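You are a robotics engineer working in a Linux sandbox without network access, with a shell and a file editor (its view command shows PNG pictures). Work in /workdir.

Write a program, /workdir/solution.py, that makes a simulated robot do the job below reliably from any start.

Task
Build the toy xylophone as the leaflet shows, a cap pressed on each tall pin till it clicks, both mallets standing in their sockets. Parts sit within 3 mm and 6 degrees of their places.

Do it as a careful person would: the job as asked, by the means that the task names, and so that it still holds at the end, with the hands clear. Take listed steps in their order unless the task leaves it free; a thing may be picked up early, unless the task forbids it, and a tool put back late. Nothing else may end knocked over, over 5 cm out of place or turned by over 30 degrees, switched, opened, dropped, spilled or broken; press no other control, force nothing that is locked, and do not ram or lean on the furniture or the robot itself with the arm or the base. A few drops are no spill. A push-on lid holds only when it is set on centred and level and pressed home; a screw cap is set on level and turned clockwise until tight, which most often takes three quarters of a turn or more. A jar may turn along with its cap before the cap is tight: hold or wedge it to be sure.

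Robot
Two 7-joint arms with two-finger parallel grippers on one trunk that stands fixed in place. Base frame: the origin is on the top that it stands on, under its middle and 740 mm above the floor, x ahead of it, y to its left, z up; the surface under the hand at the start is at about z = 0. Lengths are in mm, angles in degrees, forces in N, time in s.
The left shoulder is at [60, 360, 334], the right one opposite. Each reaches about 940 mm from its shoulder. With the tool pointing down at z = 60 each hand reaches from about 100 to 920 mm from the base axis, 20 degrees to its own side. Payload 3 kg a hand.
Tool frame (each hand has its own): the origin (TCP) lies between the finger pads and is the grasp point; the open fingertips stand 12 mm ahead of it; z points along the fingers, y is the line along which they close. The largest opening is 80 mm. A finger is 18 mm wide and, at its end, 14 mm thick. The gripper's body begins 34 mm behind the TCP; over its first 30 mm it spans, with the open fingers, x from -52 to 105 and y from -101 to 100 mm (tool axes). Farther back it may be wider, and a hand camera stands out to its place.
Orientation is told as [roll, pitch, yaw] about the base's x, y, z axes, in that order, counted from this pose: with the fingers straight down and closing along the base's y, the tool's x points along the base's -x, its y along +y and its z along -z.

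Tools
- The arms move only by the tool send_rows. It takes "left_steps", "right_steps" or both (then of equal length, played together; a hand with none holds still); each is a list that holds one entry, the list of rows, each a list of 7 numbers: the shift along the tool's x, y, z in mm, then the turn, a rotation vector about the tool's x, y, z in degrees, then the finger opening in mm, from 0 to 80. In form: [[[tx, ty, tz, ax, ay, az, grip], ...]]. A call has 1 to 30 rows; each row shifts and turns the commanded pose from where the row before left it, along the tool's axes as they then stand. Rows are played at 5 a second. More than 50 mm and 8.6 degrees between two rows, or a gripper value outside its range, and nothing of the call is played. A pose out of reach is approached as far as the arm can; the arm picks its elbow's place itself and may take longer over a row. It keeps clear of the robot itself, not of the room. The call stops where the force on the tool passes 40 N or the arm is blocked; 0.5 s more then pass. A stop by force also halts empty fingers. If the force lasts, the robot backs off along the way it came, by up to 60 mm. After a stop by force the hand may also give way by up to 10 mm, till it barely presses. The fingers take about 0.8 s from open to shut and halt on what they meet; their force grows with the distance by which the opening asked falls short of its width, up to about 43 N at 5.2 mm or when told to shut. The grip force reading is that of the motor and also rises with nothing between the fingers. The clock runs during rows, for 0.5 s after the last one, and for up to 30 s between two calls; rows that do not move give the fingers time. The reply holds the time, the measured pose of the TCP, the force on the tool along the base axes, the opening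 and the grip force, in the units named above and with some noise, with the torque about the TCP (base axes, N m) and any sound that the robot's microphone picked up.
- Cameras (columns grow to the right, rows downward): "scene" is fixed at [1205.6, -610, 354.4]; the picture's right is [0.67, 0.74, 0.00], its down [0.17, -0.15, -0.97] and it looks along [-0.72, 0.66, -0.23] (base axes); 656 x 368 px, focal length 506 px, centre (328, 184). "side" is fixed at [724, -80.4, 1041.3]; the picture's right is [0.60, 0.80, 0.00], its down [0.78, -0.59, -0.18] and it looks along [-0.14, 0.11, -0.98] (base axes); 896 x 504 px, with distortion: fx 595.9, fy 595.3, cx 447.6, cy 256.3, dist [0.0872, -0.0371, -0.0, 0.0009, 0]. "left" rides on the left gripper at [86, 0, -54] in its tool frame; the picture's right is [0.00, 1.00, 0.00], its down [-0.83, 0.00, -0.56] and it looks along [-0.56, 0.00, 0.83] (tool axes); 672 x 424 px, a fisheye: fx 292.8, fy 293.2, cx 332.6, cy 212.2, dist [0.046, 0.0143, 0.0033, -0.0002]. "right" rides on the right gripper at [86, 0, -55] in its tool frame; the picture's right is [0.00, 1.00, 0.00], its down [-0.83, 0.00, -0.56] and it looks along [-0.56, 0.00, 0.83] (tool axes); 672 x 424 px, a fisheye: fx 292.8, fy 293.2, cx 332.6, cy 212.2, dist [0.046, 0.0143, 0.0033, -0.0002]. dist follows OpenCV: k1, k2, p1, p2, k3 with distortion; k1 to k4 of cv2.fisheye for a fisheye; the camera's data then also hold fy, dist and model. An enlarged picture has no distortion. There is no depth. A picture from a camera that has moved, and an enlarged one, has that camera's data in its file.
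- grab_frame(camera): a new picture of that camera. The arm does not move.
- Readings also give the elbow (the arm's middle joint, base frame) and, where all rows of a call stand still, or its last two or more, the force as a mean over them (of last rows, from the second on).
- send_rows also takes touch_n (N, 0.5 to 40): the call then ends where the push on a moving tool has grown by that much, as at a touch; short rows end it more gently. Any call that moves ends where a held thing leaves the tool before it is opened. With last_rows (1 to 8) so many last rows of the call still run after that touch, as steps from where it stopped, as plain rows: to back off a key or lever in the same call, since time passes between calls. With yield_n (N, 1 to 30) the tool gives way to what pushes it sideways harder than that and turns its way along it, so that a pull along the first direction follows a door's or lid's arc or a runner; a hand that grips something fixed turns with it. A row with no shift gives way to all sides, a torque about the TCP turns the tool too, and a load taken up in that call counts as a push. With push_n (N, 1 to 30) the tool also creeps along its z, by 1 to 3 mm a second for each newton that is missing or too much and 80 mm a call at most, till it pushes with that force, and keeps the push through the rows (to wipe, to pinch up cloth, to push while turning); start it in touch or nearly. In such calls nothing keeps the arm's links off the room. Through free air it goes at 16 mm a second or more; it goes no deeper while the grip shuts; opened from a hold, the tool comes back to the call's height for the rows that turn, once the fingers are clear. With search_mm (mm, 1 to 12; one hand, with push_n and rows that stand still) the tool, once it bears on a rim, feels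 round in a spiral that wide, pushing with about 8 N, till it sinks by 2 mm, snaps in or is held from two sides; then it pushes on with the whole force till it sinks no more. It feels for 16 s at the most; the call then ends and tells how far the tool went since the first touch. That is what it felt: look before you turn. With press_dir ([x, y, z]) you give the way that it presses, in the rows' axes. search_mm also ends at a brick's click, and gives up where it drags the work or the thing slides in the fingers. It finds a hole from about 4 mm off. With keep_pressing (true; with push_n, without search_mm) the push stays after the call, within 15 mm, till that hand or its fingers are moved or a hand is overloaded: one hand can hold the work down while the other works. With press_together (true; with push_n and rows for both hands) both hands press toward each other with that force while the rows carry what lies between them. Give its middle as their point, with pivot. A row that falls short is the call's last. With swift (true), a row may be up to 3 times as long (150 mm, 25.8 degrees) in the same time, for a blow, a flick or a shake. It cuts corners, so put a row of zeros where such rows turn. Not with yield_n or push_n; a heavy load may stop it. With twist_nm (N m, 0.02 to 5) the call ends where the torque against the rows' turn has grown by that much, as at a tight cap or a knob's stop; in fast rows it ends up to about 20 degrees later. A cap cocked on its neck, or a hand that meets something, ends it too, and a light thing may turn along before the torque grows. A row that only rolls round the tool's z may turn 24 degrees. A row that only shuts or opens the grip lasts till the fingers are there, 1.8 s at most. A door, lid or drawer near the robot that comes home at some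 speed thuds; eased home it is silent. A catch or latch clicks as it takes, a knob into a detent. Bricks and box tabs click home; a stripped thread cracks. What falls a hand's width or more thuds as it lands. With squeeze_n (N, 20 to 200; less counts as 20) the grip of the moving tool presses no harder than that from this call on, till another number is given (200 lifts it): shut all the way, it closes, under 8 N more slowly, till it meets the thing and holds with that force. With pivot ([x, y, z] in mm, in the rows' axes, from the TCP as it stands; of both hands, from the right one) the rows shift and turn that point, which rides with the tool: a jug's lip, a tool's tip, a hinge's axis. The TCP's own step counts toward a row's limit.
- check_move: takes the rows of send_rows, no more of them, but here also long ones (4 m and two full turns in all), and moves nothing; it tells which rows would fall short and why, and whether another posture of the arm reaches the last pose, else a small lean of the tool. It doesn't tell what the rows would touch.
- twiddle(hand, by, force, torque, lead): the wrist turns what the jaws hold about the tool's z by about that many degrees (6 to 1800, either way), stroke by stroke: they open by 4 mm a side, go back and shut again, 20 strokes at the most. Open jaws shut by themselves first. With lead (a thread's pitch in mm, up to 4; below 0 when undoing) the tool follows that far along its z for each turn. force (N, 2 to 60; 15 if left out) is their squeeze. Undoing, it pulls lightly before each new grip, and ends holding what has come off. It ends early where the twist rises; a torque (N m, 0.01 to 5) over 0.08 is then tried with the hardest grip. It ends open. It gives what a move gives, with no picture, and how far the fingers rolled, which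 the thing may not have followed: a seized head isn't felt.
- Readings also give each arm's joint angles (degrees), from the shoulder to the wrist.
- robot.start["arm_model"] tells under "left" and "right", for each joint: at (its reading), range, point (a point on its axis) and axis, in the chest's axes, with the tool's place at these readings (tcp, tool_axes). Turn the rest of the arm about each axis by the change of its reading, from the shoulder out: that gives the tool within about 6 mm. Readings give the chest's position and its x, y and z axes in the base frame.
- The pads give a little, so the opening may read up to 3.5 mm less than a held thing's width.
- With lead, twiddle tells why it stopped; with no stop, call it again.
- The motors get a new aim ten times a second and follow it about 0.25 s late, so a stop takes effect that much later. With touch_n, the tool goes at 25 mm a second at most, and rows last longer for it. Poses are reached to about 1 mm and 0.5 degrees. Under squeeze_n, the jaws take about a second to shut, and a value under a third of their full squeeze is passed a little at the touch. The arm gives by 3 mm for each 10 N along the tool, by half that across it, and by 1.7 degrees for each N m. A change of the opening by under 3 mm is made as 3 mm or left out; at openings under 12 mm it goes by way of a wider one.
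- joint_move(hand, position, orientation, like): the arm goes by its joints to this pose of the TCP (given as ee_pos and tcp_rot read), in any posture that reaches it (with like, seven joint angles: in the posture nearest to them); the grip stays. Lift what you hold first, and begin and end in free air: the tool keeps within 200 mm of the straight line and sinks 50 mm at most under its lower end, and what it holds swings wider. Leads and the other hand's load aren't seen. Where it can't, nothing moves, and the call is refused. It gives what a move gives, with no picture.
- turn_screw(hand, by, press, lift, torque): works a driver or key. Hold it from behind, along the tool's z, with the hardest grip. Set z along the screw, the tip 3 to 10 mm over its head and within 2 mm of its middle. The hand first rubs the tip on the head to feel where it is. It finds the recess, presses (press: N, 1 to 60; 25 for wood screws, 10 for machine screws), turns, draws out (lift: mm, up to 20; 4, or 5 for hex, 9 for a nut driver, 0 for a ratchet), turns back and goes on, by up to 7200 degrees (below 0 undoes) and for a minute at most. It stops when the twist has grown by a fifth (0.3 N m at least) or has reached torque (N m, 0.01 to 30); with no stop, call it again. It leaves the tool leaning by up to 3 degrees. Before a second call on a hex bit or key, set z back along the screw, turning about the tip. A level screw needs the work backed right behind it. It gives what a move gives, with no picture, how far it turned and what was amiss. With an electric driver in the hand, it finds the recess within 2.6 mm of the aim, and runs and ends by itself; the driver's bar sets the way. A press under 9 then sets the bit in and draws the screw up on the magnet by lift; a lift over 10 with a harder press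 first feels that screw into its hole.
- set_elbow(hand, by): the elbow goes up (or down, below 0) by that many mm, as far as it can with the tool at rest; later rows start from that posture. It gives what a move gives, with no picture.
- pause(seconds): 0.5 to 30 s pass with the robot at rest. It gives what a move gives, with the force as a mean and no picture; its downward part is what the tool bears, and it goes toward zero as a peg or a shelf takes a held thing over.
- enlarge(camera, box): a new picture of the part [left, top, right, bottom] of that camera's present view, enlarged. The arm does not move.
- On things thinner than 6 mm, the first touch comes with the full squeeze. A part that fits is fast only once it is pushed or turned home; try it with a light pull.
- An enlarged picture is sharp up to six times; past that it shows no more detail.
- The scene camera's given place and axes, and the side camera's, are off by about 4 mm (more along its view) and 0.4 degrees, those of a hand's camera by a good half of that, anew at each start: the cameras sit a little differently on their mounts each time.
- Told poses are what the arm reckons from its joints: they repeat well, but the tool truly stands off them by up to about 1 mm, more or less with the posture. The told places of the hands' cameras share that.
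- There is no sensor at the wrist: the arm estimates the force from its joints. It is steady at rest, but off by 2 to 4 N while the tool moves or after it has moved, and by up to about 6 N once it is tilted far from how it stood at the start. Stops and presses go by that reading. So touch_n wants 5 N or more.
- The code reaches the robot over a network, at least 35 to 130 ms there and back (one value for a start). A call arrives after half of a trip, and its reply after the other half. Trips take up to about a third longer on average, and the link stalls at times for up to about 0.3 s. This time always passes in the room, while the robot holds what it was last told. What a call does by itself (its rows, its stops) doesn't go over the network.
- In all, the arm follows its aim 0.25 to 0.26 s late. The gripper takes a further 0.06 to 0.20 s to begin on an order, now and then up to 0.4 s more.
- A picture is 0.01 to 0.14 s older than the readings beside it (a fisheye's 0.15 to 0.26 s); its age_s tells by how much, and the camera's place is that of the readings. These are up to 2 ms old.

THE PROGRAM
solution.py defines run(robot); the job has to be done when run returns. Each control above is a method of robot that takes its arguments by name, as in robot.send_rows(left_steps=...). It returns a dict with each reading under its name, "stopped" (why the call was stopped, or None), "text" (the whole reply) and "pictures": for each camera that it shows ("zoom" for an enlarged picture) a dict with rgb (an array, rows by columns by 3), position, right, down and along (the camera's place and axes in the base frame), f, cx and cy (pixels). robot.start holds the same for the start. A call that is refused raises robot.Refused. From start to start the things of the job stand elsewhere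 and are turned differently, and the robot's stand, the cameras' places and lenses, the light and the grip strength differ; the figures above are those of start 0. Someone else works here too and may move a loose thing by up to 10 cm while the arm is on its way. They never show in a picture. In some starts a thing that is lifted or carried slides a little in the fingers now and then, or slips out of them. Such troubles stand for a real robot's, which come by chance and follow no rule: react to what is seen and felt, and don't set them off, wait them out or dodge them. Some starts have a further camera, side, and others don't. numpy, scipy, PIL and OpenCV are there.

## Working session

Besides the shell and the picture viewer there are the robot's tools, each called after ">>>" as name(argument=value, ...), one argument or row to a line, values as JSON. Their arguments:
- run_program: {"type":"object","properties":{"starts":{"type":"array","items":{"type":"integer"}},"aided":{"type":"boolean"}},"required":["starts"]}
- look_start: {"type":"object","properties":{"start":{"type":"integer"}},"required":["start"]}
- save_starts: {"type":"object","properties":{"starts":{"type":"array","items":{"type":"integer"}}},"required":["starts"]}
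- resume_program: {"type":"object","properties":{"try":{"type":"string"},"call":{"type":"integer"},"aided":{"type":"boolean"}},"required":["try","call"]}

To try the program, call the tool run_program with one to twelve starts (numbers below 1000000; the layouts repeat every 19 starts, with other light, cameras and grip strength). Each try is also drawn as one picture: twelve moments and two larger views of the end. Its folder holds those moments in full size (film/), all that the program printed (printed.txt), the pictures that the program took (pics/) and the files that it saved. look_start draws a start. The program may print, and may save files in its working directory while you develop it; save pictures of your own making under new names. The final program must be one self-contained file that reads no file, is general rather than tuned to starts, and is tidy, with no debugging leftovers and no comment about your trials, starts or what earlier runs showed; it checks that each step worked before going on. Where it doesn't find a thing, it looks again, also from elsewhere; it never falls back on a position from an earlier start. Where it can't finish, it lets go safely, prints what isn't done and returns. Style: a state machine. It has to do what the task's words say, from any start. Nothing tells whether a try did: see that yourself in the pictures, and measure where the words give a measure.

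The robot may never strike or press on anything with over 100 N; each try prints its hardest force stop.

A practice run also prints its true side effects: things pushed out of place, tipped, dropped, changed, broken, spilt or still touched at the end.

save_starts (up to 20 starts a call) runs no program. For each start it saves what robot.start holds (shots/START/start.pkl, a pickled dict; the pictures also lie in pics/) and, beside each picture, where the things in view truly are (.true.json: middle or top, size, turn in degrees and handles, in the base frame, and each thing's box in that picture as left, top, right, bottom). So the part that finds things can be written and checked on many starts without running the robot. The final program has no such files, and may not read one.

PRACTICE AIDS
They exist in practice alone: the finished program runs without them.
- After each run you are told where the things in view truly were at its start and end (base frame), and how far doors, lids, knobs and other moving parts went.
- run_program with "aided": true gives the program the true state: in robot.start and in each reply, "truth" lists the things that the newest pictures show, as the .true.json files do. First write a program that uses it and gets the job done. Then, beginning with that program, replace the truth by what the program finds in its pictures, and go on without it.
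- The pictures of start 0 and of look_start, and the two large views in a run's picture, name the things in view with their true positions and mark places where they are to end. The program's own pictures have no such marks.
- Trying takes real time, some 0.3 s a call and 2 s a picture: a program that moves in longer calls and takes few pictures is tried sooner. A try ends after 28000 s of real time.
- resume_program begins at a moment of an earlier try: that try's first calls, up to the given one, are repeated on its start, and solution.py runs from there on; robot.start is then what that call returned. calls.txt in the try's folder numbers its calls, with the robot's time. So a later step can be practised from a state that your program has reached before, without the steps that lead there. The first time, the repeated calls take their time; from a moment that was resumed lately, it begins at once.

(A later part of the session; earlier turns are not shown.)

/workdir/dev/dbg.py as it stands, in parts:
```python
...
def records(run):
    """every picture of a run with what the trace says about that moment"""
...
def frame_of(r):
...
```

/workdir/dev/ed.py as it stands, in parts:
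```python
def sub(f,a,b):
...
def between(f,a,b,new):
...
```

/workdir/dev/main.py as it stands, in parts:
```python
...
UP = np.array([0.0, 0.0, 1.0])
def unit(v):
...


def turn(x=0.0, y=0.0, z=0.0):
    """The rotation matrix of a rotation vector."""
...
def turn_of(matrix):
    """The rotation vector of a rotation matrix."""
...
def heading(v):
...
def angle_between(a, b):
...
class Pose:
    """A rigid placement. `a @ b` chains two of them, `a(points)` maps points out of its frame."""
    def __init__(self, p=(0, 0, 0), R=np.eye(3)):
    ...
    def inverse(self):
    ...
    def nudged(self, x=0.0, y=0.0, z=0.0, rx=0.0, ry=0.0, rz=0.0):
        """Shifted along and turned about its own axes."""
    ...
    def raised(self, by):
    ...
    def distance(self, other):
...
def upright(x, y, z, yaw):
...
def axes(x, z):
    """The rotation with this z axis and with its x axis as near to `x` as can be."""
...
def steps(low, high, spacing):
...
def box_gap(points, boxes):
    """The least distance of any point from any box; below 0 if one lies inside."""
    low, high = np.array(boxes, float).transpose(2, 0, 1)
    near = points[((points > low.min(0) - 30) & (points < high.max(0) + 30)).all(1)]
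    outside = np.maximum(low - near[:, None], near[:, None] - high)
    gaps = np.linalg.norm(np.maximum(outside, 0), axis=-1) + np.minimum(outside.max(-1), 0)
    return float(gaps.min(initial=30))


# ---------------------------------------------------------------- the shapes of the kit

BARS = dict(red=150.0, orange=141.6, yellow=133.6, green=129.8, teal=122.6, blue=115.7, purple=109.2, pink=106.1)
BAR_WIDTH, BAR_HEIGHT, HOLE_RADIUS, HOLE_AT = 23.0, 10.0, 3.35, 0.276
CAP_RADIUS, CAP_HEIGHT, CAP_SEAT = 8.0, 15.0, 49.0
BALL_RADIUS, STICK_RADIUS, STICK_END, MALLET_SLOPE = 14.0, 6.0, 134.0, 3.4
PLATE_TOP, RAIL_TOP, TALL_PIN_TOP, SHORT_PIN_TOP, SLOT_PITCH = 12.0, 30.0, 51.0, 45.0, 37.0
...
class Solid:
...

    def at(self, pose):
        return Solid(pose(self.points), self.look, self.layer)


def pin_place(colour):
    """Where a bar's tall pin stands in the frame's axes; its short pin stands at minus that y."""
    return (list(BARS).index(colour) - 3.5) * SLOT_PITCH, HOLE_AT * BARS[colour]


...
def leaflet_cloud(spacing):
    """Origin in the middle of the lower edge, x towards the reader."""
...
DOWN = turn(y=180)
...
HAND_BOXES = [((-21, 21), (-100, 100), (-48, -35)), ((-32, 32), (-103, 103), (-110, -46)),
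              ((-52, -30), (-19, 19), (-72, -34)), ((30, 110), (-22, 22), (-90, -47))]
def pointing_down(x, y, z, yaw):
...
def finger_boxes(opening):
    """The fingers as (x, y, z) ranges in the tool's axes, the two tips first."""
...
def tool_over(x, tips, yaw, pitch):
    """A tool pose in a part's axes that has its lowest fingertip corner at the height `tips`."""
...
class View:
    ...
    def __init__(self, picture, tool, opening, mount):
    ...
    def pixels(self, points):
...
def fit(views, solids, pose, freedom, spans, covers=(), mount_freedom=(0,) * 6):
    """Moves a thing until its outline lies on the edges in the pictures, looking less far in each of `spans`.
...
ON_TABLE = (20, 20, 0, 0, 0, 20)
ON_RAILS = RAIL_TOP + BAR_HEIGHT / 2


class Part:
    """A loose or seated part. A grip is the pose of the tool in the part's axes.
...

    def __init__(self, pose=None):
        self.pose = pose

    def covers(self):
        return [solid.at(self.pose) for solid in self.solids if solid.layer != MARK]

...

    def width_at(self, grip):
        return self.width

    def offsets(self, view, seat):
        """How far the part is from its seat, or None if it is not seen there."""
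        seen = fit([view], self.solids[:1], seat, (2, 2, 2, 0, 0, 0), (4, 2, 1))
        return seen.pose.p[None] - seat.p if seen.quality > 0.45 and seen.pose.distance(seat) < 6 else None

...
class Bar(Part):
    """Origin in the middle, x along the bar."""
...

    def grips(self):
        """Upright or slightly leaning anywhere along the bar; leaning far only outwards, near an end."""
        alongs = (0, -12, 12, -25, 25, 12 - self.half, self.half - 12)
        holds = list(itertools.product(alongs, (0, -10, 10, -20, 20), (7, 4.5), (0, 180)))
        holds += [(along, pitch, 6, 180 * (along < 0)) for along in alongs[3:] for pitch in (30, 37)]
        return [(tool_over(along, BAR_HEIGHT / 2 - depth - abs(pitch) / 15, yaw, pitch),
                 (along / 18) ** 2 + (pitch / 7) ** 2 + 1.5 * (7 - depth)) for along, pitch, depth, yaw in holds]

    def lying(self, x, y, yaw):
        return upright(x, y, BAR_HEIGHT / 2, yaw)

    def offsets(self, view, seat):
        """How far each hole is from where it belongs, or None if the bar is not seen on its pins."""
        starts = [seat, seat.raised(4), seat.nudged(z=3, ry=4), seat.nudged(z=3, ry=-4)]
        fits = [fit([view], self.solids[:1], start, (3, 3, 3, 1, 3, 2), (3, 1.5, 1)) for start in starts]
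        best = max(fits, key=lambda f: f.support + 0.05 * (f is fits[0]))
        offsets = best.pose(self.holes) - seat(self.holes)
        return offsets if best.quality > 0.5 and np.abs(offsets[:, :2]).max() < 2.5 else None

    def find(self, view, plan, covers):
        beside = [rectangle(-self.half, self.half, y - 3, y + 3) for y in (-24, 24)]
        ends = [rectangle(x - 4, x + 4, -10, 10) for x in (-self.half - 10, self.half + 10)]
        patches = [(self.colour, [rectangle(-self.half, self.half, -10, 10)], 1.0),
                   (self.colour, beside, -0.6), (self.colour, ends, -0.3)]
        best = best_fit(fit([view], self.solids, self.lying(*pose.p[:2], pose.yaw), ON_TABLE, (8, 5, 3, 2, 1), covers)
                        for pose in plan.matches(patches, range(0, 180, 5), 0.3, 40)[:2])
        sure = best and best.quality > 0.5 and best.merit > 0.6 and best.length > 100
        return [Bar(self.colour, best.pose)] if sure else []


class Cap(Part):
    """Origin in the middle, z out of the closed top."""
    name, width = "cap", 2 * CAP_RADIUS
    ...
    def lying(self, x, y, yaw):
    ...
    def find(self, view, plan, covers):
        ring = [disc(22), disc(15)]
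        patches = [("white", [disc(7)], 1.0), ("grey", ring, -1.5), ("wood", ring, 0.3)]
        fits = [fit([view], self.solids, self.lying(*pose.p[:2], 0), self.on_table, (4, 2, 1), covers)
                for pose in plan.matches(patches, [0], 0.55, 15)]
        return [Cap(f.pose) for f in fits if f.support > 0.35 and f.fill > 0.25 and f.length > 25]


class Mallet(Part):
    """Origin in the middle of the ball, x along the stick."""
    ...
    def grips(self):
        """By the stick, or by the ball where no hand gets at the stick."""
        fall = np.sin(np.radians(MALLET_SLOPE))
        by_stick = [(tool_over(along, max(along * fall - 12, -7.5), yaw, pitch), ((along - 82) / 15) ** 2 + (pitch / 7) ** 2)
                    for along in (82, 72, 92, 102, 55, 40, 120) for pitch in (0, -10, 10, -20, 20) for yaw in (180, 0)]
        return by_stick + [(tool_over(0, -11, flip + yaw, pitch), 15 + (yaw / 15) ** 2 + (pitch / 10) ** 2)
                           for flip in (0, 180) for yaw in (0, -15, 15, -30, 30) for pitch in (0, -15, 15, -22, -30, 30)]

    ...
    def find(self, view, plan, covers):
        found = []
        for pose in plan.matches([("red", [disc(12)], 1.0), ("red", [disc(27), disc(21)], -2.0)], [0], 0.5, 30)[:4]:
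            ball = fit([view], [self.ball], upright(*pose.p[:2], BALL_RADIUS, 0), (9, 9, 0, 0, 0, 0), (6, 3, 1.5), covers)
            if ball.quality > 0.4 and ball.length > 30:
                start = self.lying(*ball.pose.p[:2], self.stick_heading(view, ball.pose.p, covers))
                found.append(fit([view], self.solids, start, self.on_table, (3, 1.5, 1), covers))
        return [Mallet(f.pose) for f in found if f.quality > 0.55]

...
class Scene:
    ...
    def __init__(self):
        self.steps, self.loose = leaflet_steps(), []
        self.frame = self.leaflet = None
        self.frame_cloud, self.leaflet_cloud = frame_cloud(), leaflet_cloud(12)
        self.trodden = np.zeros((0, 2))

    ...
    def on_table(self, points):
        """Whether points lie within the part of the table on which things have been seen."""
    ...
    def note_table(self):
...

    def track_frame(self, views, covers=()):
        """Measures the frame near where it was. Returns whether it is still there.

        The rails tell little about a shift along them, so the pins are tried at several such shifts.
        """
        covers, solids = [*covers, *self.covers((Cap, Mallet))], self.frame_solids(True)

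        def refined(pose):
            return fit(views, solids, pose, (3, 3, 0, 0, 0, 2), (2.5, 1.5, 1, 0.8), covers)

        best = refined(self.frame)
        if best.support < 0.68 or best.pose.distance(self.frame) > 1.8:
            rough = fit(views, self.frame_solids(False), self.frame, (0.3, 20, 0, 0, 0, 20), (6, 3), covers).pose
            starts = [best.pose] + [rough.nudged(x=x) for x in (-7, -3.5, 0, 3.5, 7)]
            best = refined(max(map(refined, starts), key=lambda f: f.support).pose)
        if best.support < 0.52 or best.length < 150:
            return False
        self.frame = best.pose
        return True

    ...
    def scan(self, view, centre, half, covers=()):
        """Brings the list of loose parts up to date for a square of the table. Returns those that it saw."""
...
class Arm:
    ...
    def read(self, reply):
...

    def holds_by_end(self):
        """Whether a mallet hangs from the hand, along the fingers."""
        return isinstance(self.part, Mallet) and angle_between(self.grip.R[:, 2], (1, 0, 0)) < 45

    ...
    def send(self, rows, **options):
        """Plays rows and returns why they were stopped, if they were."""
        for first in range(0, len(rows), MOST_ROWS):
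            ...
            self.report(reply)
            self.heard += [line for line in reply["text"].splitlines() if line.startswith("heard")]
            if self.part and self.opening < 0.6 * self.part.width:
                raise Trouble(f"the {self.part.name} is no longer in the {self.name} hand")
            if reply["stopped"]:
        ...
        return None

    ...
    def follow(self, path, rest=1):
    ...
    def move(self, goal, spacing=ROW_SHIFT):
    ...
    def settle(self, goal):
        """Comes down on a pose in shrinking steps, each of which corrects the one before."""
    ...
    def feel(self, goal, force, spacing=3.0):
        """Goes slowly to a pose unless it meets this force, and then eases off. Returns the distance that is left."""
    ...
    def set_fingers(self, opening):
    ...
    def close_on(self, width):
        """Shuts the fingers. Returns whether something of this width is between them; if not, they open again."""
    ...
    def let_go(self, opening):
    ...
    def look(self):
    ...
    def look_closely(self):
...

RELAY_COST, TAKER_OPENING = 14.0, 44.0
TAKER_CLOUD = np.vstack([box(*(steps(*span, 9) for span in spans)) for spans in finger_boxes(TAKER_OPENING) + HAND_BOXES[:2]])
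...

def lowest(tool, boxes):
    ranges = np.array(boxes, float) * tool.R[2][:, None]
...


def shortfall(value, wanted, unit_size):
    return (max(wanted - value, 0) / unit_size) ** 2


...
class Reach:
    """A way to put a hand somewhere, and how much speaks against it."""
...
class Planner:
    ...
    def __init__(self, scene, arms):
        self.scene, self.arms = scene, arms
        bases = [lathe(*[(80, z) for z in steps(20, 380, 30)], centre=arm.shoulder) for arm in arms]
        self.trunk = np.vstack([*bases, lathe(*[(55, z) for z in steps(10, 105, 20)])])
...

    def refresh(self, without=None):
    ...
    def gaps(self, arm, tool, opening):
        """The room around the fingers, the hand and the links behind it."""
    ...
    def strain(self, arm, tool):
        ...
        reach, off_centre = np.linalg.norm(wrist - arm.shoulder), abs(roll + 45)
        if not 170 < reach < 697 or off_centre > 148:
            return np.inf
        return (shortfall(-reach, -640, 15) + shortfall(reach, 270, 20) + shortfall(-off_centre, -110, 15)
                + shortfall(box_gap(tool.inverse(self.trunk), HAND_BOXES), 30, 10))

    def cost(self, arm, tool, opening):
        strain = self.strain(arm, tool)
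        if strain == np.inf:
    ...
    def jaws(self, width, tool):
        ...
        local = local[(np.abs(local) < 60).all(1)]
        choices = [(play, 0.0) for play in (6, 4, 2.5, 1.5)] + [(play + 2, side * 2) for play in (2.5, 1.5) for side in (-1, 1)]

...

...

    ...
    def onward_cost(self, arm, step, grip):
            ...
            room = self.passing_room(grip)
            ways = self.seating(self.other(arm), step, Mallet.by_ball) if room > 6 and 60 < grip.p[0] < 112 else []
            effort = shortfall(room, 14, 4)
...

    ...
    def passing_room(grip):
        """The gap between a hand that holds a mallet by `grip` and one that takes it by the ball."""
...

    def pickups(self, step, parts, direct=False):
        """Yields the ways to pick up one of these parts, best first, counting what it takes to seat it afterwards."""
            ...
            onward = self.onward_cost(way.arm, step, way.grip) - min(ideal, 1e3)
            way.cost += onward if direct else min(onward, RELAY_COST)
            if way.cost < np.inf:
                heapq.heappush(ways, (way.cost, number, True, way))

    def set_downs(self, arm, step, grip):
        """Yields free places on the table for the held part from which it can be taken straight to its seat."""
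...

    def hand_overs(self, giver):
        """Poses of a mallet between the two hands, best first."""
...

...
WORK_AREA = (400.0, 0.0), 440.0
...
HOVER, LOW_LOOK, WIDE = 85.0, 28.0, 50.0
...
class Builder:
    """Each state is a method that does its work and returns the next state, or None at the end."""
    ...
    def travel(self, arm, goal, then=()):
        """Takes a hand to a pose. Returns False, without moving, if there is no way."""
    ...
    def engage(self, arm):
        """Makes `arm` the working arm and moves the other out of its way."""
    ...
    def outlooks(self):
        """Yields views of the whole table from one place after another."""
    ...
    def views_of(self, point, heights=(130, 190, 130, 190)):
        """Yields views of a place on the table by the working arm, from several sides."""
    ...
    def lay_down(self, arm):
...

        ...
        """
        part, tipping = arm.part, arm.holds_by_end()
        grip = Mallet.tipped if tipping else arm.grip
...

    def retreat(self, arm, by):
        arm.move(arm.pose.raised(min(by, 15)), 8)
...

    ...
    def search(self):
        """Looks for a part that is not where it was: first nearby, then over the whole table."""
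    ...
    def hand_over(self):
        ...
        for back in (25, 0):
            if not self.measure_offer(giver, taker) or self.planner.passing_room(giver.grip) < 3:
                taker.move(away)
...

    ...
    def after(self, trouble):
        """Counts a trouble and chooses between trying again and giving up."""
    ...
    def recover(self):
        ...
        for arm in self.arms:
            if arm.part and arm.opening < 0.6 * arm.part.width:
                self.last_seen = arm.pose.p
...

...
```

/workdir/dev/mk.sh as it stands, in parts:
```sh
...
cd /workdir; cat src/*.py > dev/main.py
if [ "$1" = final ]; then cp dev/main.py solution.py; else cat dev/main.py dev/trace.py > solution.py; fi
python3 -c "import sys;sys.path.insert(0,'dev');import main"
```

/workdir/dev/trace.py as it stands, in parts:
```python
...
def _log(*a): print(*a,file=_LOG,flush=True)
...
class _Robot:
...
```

```bash
cd /workdir/dev && cp -r ../src /tmp/src_bak2 && cat > e.py <<'EOF'
from ed import *
# margins
sub('g_plan.py','centre=arm.shoulder) for arm in arms]','centre=arm.shoulder[:2] - (4, 8 * arm.side)) for arm in arms]')
sub('g_plan.py','''        if not 170 < reach < 697 or off_centre > 148:
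            return np.inf
        return (shortfall(-reach, -640, 15) + shortfall(reach, 270, 20) + shortfall(-off_centre, -110, 15)
                + shortfall(box_gap(tool.inverse(self.trunk), HAND_BOXES), 30, 10))''',
'''        if not 170 < reach < 697 or off_centre > 148:
            return np.inf
        room, crossed_over = box_gap(tool.inverse(self.trunk), HAND_BOXES), arm.side * tool.p[1] < 0
        if crossed_over and room < 8:
            return np.inf
        return (shortfall(-reach, -640, 15) + shortfall(reach, 270, 20) + shortfall(-off_centre, -110, 15)
                + shortfall(room, 25, 10))''')
sub('e_scene.py','leaflet_cloud(12)\n','leaflet_cloud(12) + (6, 0, 0)\n')
sub('g_plan.py','RELAY_COST, TAKER_OPENING = 14.0, 44.0','TAKER_OPENING = 40.0')
sub('d_parts.py','ON_RAILS = RAIL_TOP + BAR_HEIGHT / 2\n','ON_RAILS = RAIL_TOP + BAR_HEIGHT / 2\nLEAST_PITCH, MOST_PITCH, MOST_ROLL = -25.0, 42.0, 28.0\nRELAY_COST = 14.0\n')
sub('g_plan.py','if room > 6 and 60 < grip.p[0] < 112','if room > 4 and 60 < grip.p[0] < 112')
sub('h_builder.py','self.planner.passing_room(giver.grip) < 3','self.planner.passing_room(giver.grip) < 2')
sub('d_parts.py','(82, 72, 92, 102, 55, 40, 120)','(82, 72, 92, 65, 102, 50, 35, 120)')
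sub('g_plan.py','''        choices = [(play, 0.0) for play in (6, 4, 2.5, 1.5)] + [(play + 2, side * 2) for play in (2.5, 1.5) for side in (-1, 1)]''',
'''        choices = [(play, 0.0) for play in (6, 4, 2.5, 1.5, 1)] + [(play + 2, side * 2) for play in (2.5, 1.5, 1) for side in (-1, 1)]''')
# releases
sub('d_parts.py','''    def offsets(self, view, seat):
        """How far the part is from its seat''','''    def release(self, grip):
        """Where the tool lets go to lay the part at the table's origin, and how the part will lie then."""
        rest = self.lying(0, 0, 0)
        return rest @ grip, rest

    def just_above_table(self, spin, grip):
        """The pose of a tool, turned by `spin`, that holds the part just above the table's origin."""
        tool = Pose(R=spin)
        held = tool @ grip.inverse
        low = min(held(self.solids[0].points)[:, 2].min(), lowest(tool, finger_boxes(self.width_at(grip))) - 1)
        return Pose((-held.p[0], -held.p[1], -low), spin)

    def offsets(self, view, seat):
        """How far the part is from its seat''')
between('g_plan.py','def lowest(tool, boxes):','def shortfall','')
sub('a_geometry.py','''    return float(gaps.min(initial=30))
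''','''    return float(gaps.min(initial=30))


def lowest(pose, boxes):
    """The height of the lowest corner of boxes that are given in the axes of `pose`."""
    ranges = np.array(boxes, float) * pose.R[2][:, None]
    return float(pose.p[2] + ranges.min(2).sum(1).min())
''')
between('d_parts.py','''    def grips(self):
        return [(tool_over(0, tips - CAP_HEIGHT / 2''','''    def lying(self, x, y, yaw):
        return upright(x, y, CAP_HEIGHT''','''    def grips(self):
        """A toppled cap is best taken at a slant, so that it can be set down slanting the other way."""
        axis = self.pose.R[:, 2]
        level, tilt = upright(*self.pose.p, heading(axis)), angle_between(axis, UP)
        yaws = range(0, 360, 15) if abs(tilt - 90) > 78 else (0, 90, 180, 270) if abs(tilt - 90) < 15 else (0, 180)
        pitches = (0, -15, 15) if tilt < 12 else (0, -15, 20, LEAST_PITCH, MOST_PITCH)
        grips = []
        for pitch, tips, shift, yaw in itertools.product(pitches, (3.5, 7) if tilt < 12 else (2, 6), (0, -4, 4), yaws):
            grip = self.pose.inverse @ level @ tool_over(0, tips - CAP_HEIGHT / 2, yaw, pitch).nudged(x=shift)
            slant = (pitch / 5) ** 2 if tilt < 12 else RELAY_COST * round(self.put_tilt(grip) / 60)
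            grips.append((grip, slant + tips - 2 + abs(shift)))
        return grips

    @staticmethod
    def put_pitch(grip):
        """The tool's pitch for setting the cap down, upright if it gets near enough to that, else on its side."""
        across, along, down = grip.R[2]
        lean = np.degrees(np.arctan2(across, -down))
        if not LEAST_PITCH - 26 < lean < MOST_PITCH + 26:
            lean -= 90 * np.sign(lean)
        return float(np.clip(lean, LEAST_PITCH, MOST_PITCH)) if abs(along) < 0.5 else 0.0

    def put_tilt(self, grip):
        """How far from upright the cap is when it is set down."""
        return angle_between(DOWN @ turn(y=self.put_pitch(grip)) @ grip.R[2], UP)

    def release(self, grip):
        tool = self.just_above_table(DOWN @ turn(y=self.put_pitch(grip)), grip)
        on_side = Pose((0, 0, CAP_RADIUS), axes(UP, tool.R @ grip.R[2] * (1, 1, 0)))
        return tool, self.lying(0, 0, 0) if self.put_tilt(grip) < 30 else on_side

''')
sub('d_parts.py','''    def width_at(self, grip):
        return 2 * BALL_RADIUS if''','''    def release(self, grip):
        return super().release(self.tipped if self.hangs(grip) else grip)

    @staticmethod
    def hangs(grip):
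        """Whether the stick runs along the fingers."""
        return angle_between(grip.R[:, 2], (1, 0, 0)) < 45

    def width_at(self, grip):
        return 2 * BALL_RADIUS if''')
sub('f_arm.py','''        return isinstance(self.part, Mallet) and angle_between(self.grip.R[:, 2], (1, 0, 0)) < 45''','''        return isinstance(self.part, Mallet) and self.part.hangs(self.grip)''')
sub('d_parts.py','''    def __init__(self, pose=None):
        self.pose = pose
''','''    def __init__(self, pose=None):
        self.pose, self.examined = pose or self.lying(0, 0, 0), False
''')
between('g_plan.py','    def set_downs(','    def hand_overs(','''    def set_downs(self, arm, step):
        """Yields ways to lay the held part on a free place, first those from which it is best taken up again."""
        self.refresh()
        (release, rest), opening, ways = arm.part.release(arm.grip), arm.part.width_at(arm.grip) + 12, []
        things, rim = cKDTree(self.points[self.points[:, 2] < 80, :2]), rest(arm.part.cloud[::3])
        low, high = self.scene.trodden.min(0), self.scene.trodden.max(0)
        for x, y, yaw in itertools.product(steps(low[0], high[0], 20), steps(low[1], high[1], 20), range(0, 360, 30)):
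            place = upright(x, y, 0, yaw)
            room = things.query((x, y))[0] > 20 and things.query(place(rim)[:, :2])[0].min()
            if room > 12 and self.scene.on_table(place(rim[[0, -1]])):
                tool = place @ release
                strain = self.strain(arm, tool) + min(20, *(self.strain(self.other(arm), tool.nudged(rz=r)) for r in (0, 180)))
                cost = strain + shortfall(room, 35, 8) + arm.pose.distance(tool) / 200
                ways.append(Reach(cost, arm, tool, opening, arm.part.at(place @ rest)))
        spares = []
        for way in sorted(ways, key=lambda way: way.cost)[:150]:
            self.refresh()
            if len(spares) < 12 and self.cost(arm, way.tool, way.opening) < 15:
                onward = next(self.pickups(step, [way.part]), None)
                if onward and onward.cost < RELAY_COST:
                    yield way
                elif onward:
                    spares.append((onward.cost, len(spares), way))
        yield from (way for _, _, way in sorted(spares))

''')
sub('g_plan.py','def pickups(self, step, parts, direct=False):','def pickups(self, step, parts):')
sub('g_plan.py','''            way.cost += onward if direct else min(onward, RELAY_COST)
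            if way.cost < np.inf:
                heapq.heappush(ways, (way.cost, number, True, way))''','''            way.cost += min(onward, RELAY_COST)
            heapq.heappush(ways, (way.cost, number, True, way))''')
sub('d_parts.py','''    def covers(self):
        return [solid.at(self.pose)''','''    def at(self, pose):
        """A part of the same kind in another place."""
        other = copy.copy(self)
        other.pose, other.examined = pose, False
        return other

    def covers(self):
        return [solid.at(self.pose)''')
between('h_builder.py','''        part, tipping = arm.part''','''    def retreat(''','''        for way in itertools.islice(self.planner.set_downs(arm, self.step), 12):
            descent = [way.tool.raised(by) for by in steps(10, 60, 15)[::-1]]
            if arm.holds_by_end():
                arc = [(1 - np.cos(t)) * way.part.pose.R[:, 0] + np.sin(t) * UP for t in np.radians(steps(4, 60, 5)[::-1])]
                descent = [Pose(way.tool.p + STICK_END * shift, way.tool.R) for shift in [arc[0] + 0.15 * UP, *arc]]
            if self.travel(arm, descent[0], [way.tool]):
                arm.follow([arm.pose, *descent[1:]])
                arm.feel(way.tool, 6)
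                arm.let_go(way.opening)
                self.scene.loose.append(way.part)
                self.retreat(arm, HOVER)
                return True
        return False

''')
sub('f_arm.py','if self.part and self.opening < 0.6 * self.part.width:','if self.has_lost_part():')
sub('h_builder.py','if arm.part and arm.opening < 0.6 * arm.part.width:','if arm.has_lost_part():')
sub('f_arm.py','''    def holds_by_end(self):''','''    def has_lost_part(self):
        return self.part is not None and self.opening < 6

    def holds_by_end(self):''')
sub('d_parts.py','return [Bar(self.colour, best.pose)] if sure','return [self.at(best.pose)] if sure')
sub('d_parts.py','return [Cap(f.pose) for f','return [self.at(f.pose) for f')
sub('d_parts.py','return [Mallet(f.pose) for f','return [self.at(f.pose) for f')
EOF
python3 e.py && ./mk.sh && cat > res.py <<'EOF'
"""res.py RUN 'words of first open step' script  -> solution.py for resume_program; prints the call number"""
from dbg import *
run,words,script=sys.argv[1:4]
L=open(f'/workdir/runs/{run}/trace.txt').read().splitlines()
i=next(i for i,l in enumerate(L) if l.startswith('STATE aim '+words))
i=max(j for j in range(i) if L[j].startswith('STATE choose'))
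call=int(re.match(r'  #(\d+)',next(l for l in L[i::-1] if re.match(r'  #\d+ send',l))).group(1))
R=[r for r in records(run) if r['call']<=call+1]
mounts={h:[r for r in records(run) if r['arm']==h][-1]['mount'] for h in('left','right')}
fr=frame_of([r for r in R if any(f[0]=='track_frame' for f in r['fits'])][-1])
m=re.search(r'leaflet (\[.*?\]) y(\S+)',[l for l in L if l.startswith('    frame')][-1])
pre=f'''

def resumed(robot):
    b=Builder(_Robot(robot));sc=b.scene
    for a,(p,r) in zip(b.arms,{[(mounts[h].p.tolist(),turn_of(mounts[h].R).tolist()) for h in('left','right')]}): a.mount=Pose(p,turn(*r));a.asked=50.
    sc.frame=upright(*{fr.p.tolist()},{fr.yaw});sc.leaflet=upright(*{m.group(1)},{m.group(2)})
    for s in sc.steps[:[s.words for s in sc.steps].index({words!r})]: s.done=True
    b.arm=max(b.arms,key=lambda a:a.pose.distance(a.park));b.step=next(s for s in sc.steps if not s.done)
    sc.scan(next(b.outlooks()),*WORK_AREA);sc.note_table();sc.trodden=np.vstack([sc.trodden,[(380,260),(690,260),(690,0)]])
    return b
def drive(b,state,until=lambda b,s:False):
    while state and not until(b,state):
        try: state=state()
        except Trouble as t: state=b.after(t)
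    return state
def fetch(b):
    drive(b,b.choose,lambda b,s:b.arm.part is not None);return b.arm
'''
open('/workdir/solution.py','w').write(open('main.py').read()+open('trace.py').read()+pre+open(script).read())
print('resume',run,call)
EOF
cat > x7.py <<'EOF'
def closeups(b,p,tag):
    a=b.arm;a.asked=80.
    for v in b.views_of(p,(110,)*4):
        u=v.pixels(np.array([p]))[0];h=32*v.focal[0]/np.linalg.norm(p-v.camera.p)
        a.robot.enlarge(camera=a.name,box=[int(u[0]-h),int(u[1]-h),int(u[0]+h),int(u[1]+h)]);_log('DATA',tag,p.round(1).tolist())
def topple(b,part,want):
    """take with a slant, set down slanting the other way"""
    for yaw in want:
      for a in b.arms:
        tool=upright(*part.pose.p[:2],0,0)@tool_over(0,2,yaw,42);b.planner.refresh(part)
        if b.planner.cost(a,tool,28)>25: continue
        put=pointing_down(*part.pose.p[:2],0,yaw).nudged(ry=-25)
        if b.planner.cost(a,put.raised(18),28)>25: continue
        b.engage(a);a.asked=28.
        if not b.travel(a,tool.raised(85),[tool]): continue
        a.settle(tool.raised(14));a.feel(tool,7);ok=a.close_on(16);_log('closed',ok)
        grip=part.pose.inverse@a.pose;b.retreat(a,50);a.look_closely()
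        put=upright(*part.pose.p[:2],0,0)@part.just_above_table(put.R,grip)
        a.move(put.raised(50));a.move(put.raised(10),15);a.feel(put,6);a.set_fingers(30);b.retreat(a,80)
        return yaw,(put@grip.inverse).R[:,2]
def run(robot):
    b=resumed(robot);sc=b.scene
    caps=[p for p in sc.loose if isinstance(p,Cap)];_log('caps',[c.pose.p.round().tolist() for c in caps])
    closeups(b,caps[0].pose.p,'upright')
    n=0
    for c in sorted(caps,key=lambda c:-sorted(c.pose.distance(o.pose) for o in caps)[1]):
        r=topple(b,c,range(0,360,30))
        if not r: continue
        yaw,axis=r;d=unit(axis*(1,1,0));c.pose=Pose(c.pose.p+2*d+.5*UP,axes(UP,d));closeups(b,c.pose.p,'side %d'%heading(d));n+=1
        if n==2:
            v=b.arm.look();f=fit([v],c.solids,c.pose,(0,9,9,0,0,0),(8,5,3,1));c.pose=f.pose
            if topple(b,c,[yaw]): closeups(b,c.pose.p,'over')
            break
    for place in ((10,0,72),(60,62,72),(-60,-20,72)):
        sc.loose=[p for p in sc.loose if not(isinstance(p,Cap) and p.pose.R[2,2]<.9)]
        a=fetch(b);p=sc.frame(place)
        if any(b.travel(a,pointing_down(*p,y)) for y in (a.pose.yaw+180,0,90,-90)):
            a.let_go(40);robot.pause(seconds=1);b.retreat(a,60);a.asked=80.
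            for v in b.views_of(p,(220,)*4): _log('DATA far',p.round().tolist())
EOF
python3 res.py 022_start55 "a cap on the red bar's tall pin" x7.py
```

```text
resume 022_start55 295
```

```bash
cd /workdir; ls; wc -l src/*; cat dev/x7.py; cat dev/mk.sh
```

```text
dev
pics
runs
shots
solution.py
src
start0
v
  118 src/a_geometry.py
  103 src/b_kit.py
  282 src/c_vision.py
  240 src/d_parts.py
  130 src/e_scene.py
  158 src/f_arm.py
  217 src/g_plan.py
  503 src/h_builder.py
 1751 total
def closeups(b,p,tag):
    a=b.arm;a.asked=80.
    for v in b.views_of(p,(110,)*4):
        u=v.pixels(np.array([p]))[0];h=32*v.focal[0]/np.linalg.norm(p-v.camera.p)
        a.robot.enlarge(camera=a.name,box=[int(u[0]-h),int(u[1]-h),int(u[0]+h),int(u[1]+h)]);_log('DATA',tag,p.round(1).tolist())
def topple(b,part,want):
    """take with a slant, set down slanting the other way"""
    for yaw in want:
      for a in b.arms:
        tool=upright(*part.pose.p[:2],0,0)@tool_over(0,2,yaw,42);b.planner.refresh(part)
        if b.planner.cost(a,tool,28)>25: continue
        put=pointing_down(*part.pose.p[:2],0,yaw).nudged(ry=-25)
        if b.planner.cost(a,put.raised(18),28)>25: continue
        b.engage(a);a.asked=28.
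        if not b.travel(a,tool.raised(85),[tool]): continue
        a.settle(tool.raised(14));a.feel(tool,7);ok=a.close_on(16);_log('closed',ok)
        grip=part.pose.inverse@a.pose;b.retreat(a,50);a.look_closely()
        put=upright(*part.pose.p[:2],0,0)@part.just_above_table(put.R,grip)
        a.move(put.raised(50));a.move(put.raised(10),15);a.feel(put,6);a.set_fingers(30);b.retreat(a,80)
        return yaw,(put@grip.inverse).R[:,2]
def run(robot):
    b=resumed(robot);sc=b.scene
    caps=[p for p in sc.loose if isinstance(p,Cap)];_log('caps',[c.pose.p.round().tolist() for c in caps])
    closeups(b,caps[0].pose.p,'upright')
    n=0
    for c in sorted(caps,key=lambda c:-sorted(c.pose.distance(o.pose) for o in caps)[1]):
        r=topple(b,c,range(0,360,30))
        if not r: continue
        yaw,axis=r;d=unit(axis*(1,1,0));c.pose=Pose(c.pose.p+2*d+.5*UP,axes(UP,d));closeups(b,c.pose.p,'side %d'%heading(d));n+=1
        if n==2:
            v=b.arm.look();f=fit([v],c.solids,c.pose,(0,9,9,0,0,0),(8,5,3,1));c.pose=f.pose
            if topple(b,c,[yaw]): closeups(b,c.pose.p,'over')
            break
    for place in ((10,0,72),(60,62,72),(-60,-20,72)):
        sc.loose=[p for p in sc.loose if not(isinstance(p,Cap) and p.pose.R[2,2]<.9)]
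        a=fetch(b);p=sc.frame(place)
        if any(b.travel(a,pointing_down(*p,y)) for y in (a.pose.yaw+180,0,90,-90)):
            a.let_go(40);robot.pause(seconds=1);b.retreat(a,60);a.asked=80.
            for v in b.views_of(p,(220,)*4): _log('DATA far',p.round().tolist())
#!/bin/bash
cd /workdir; cat src/*.py > dev/main.py
if [ "$1" = final ]; then cp dev/main.py solution.py; else cat dev/main.py dev/trace.py > solution.py; fi
python3 -c "import sys;sys.path.insert(0,'dev');import main"
```

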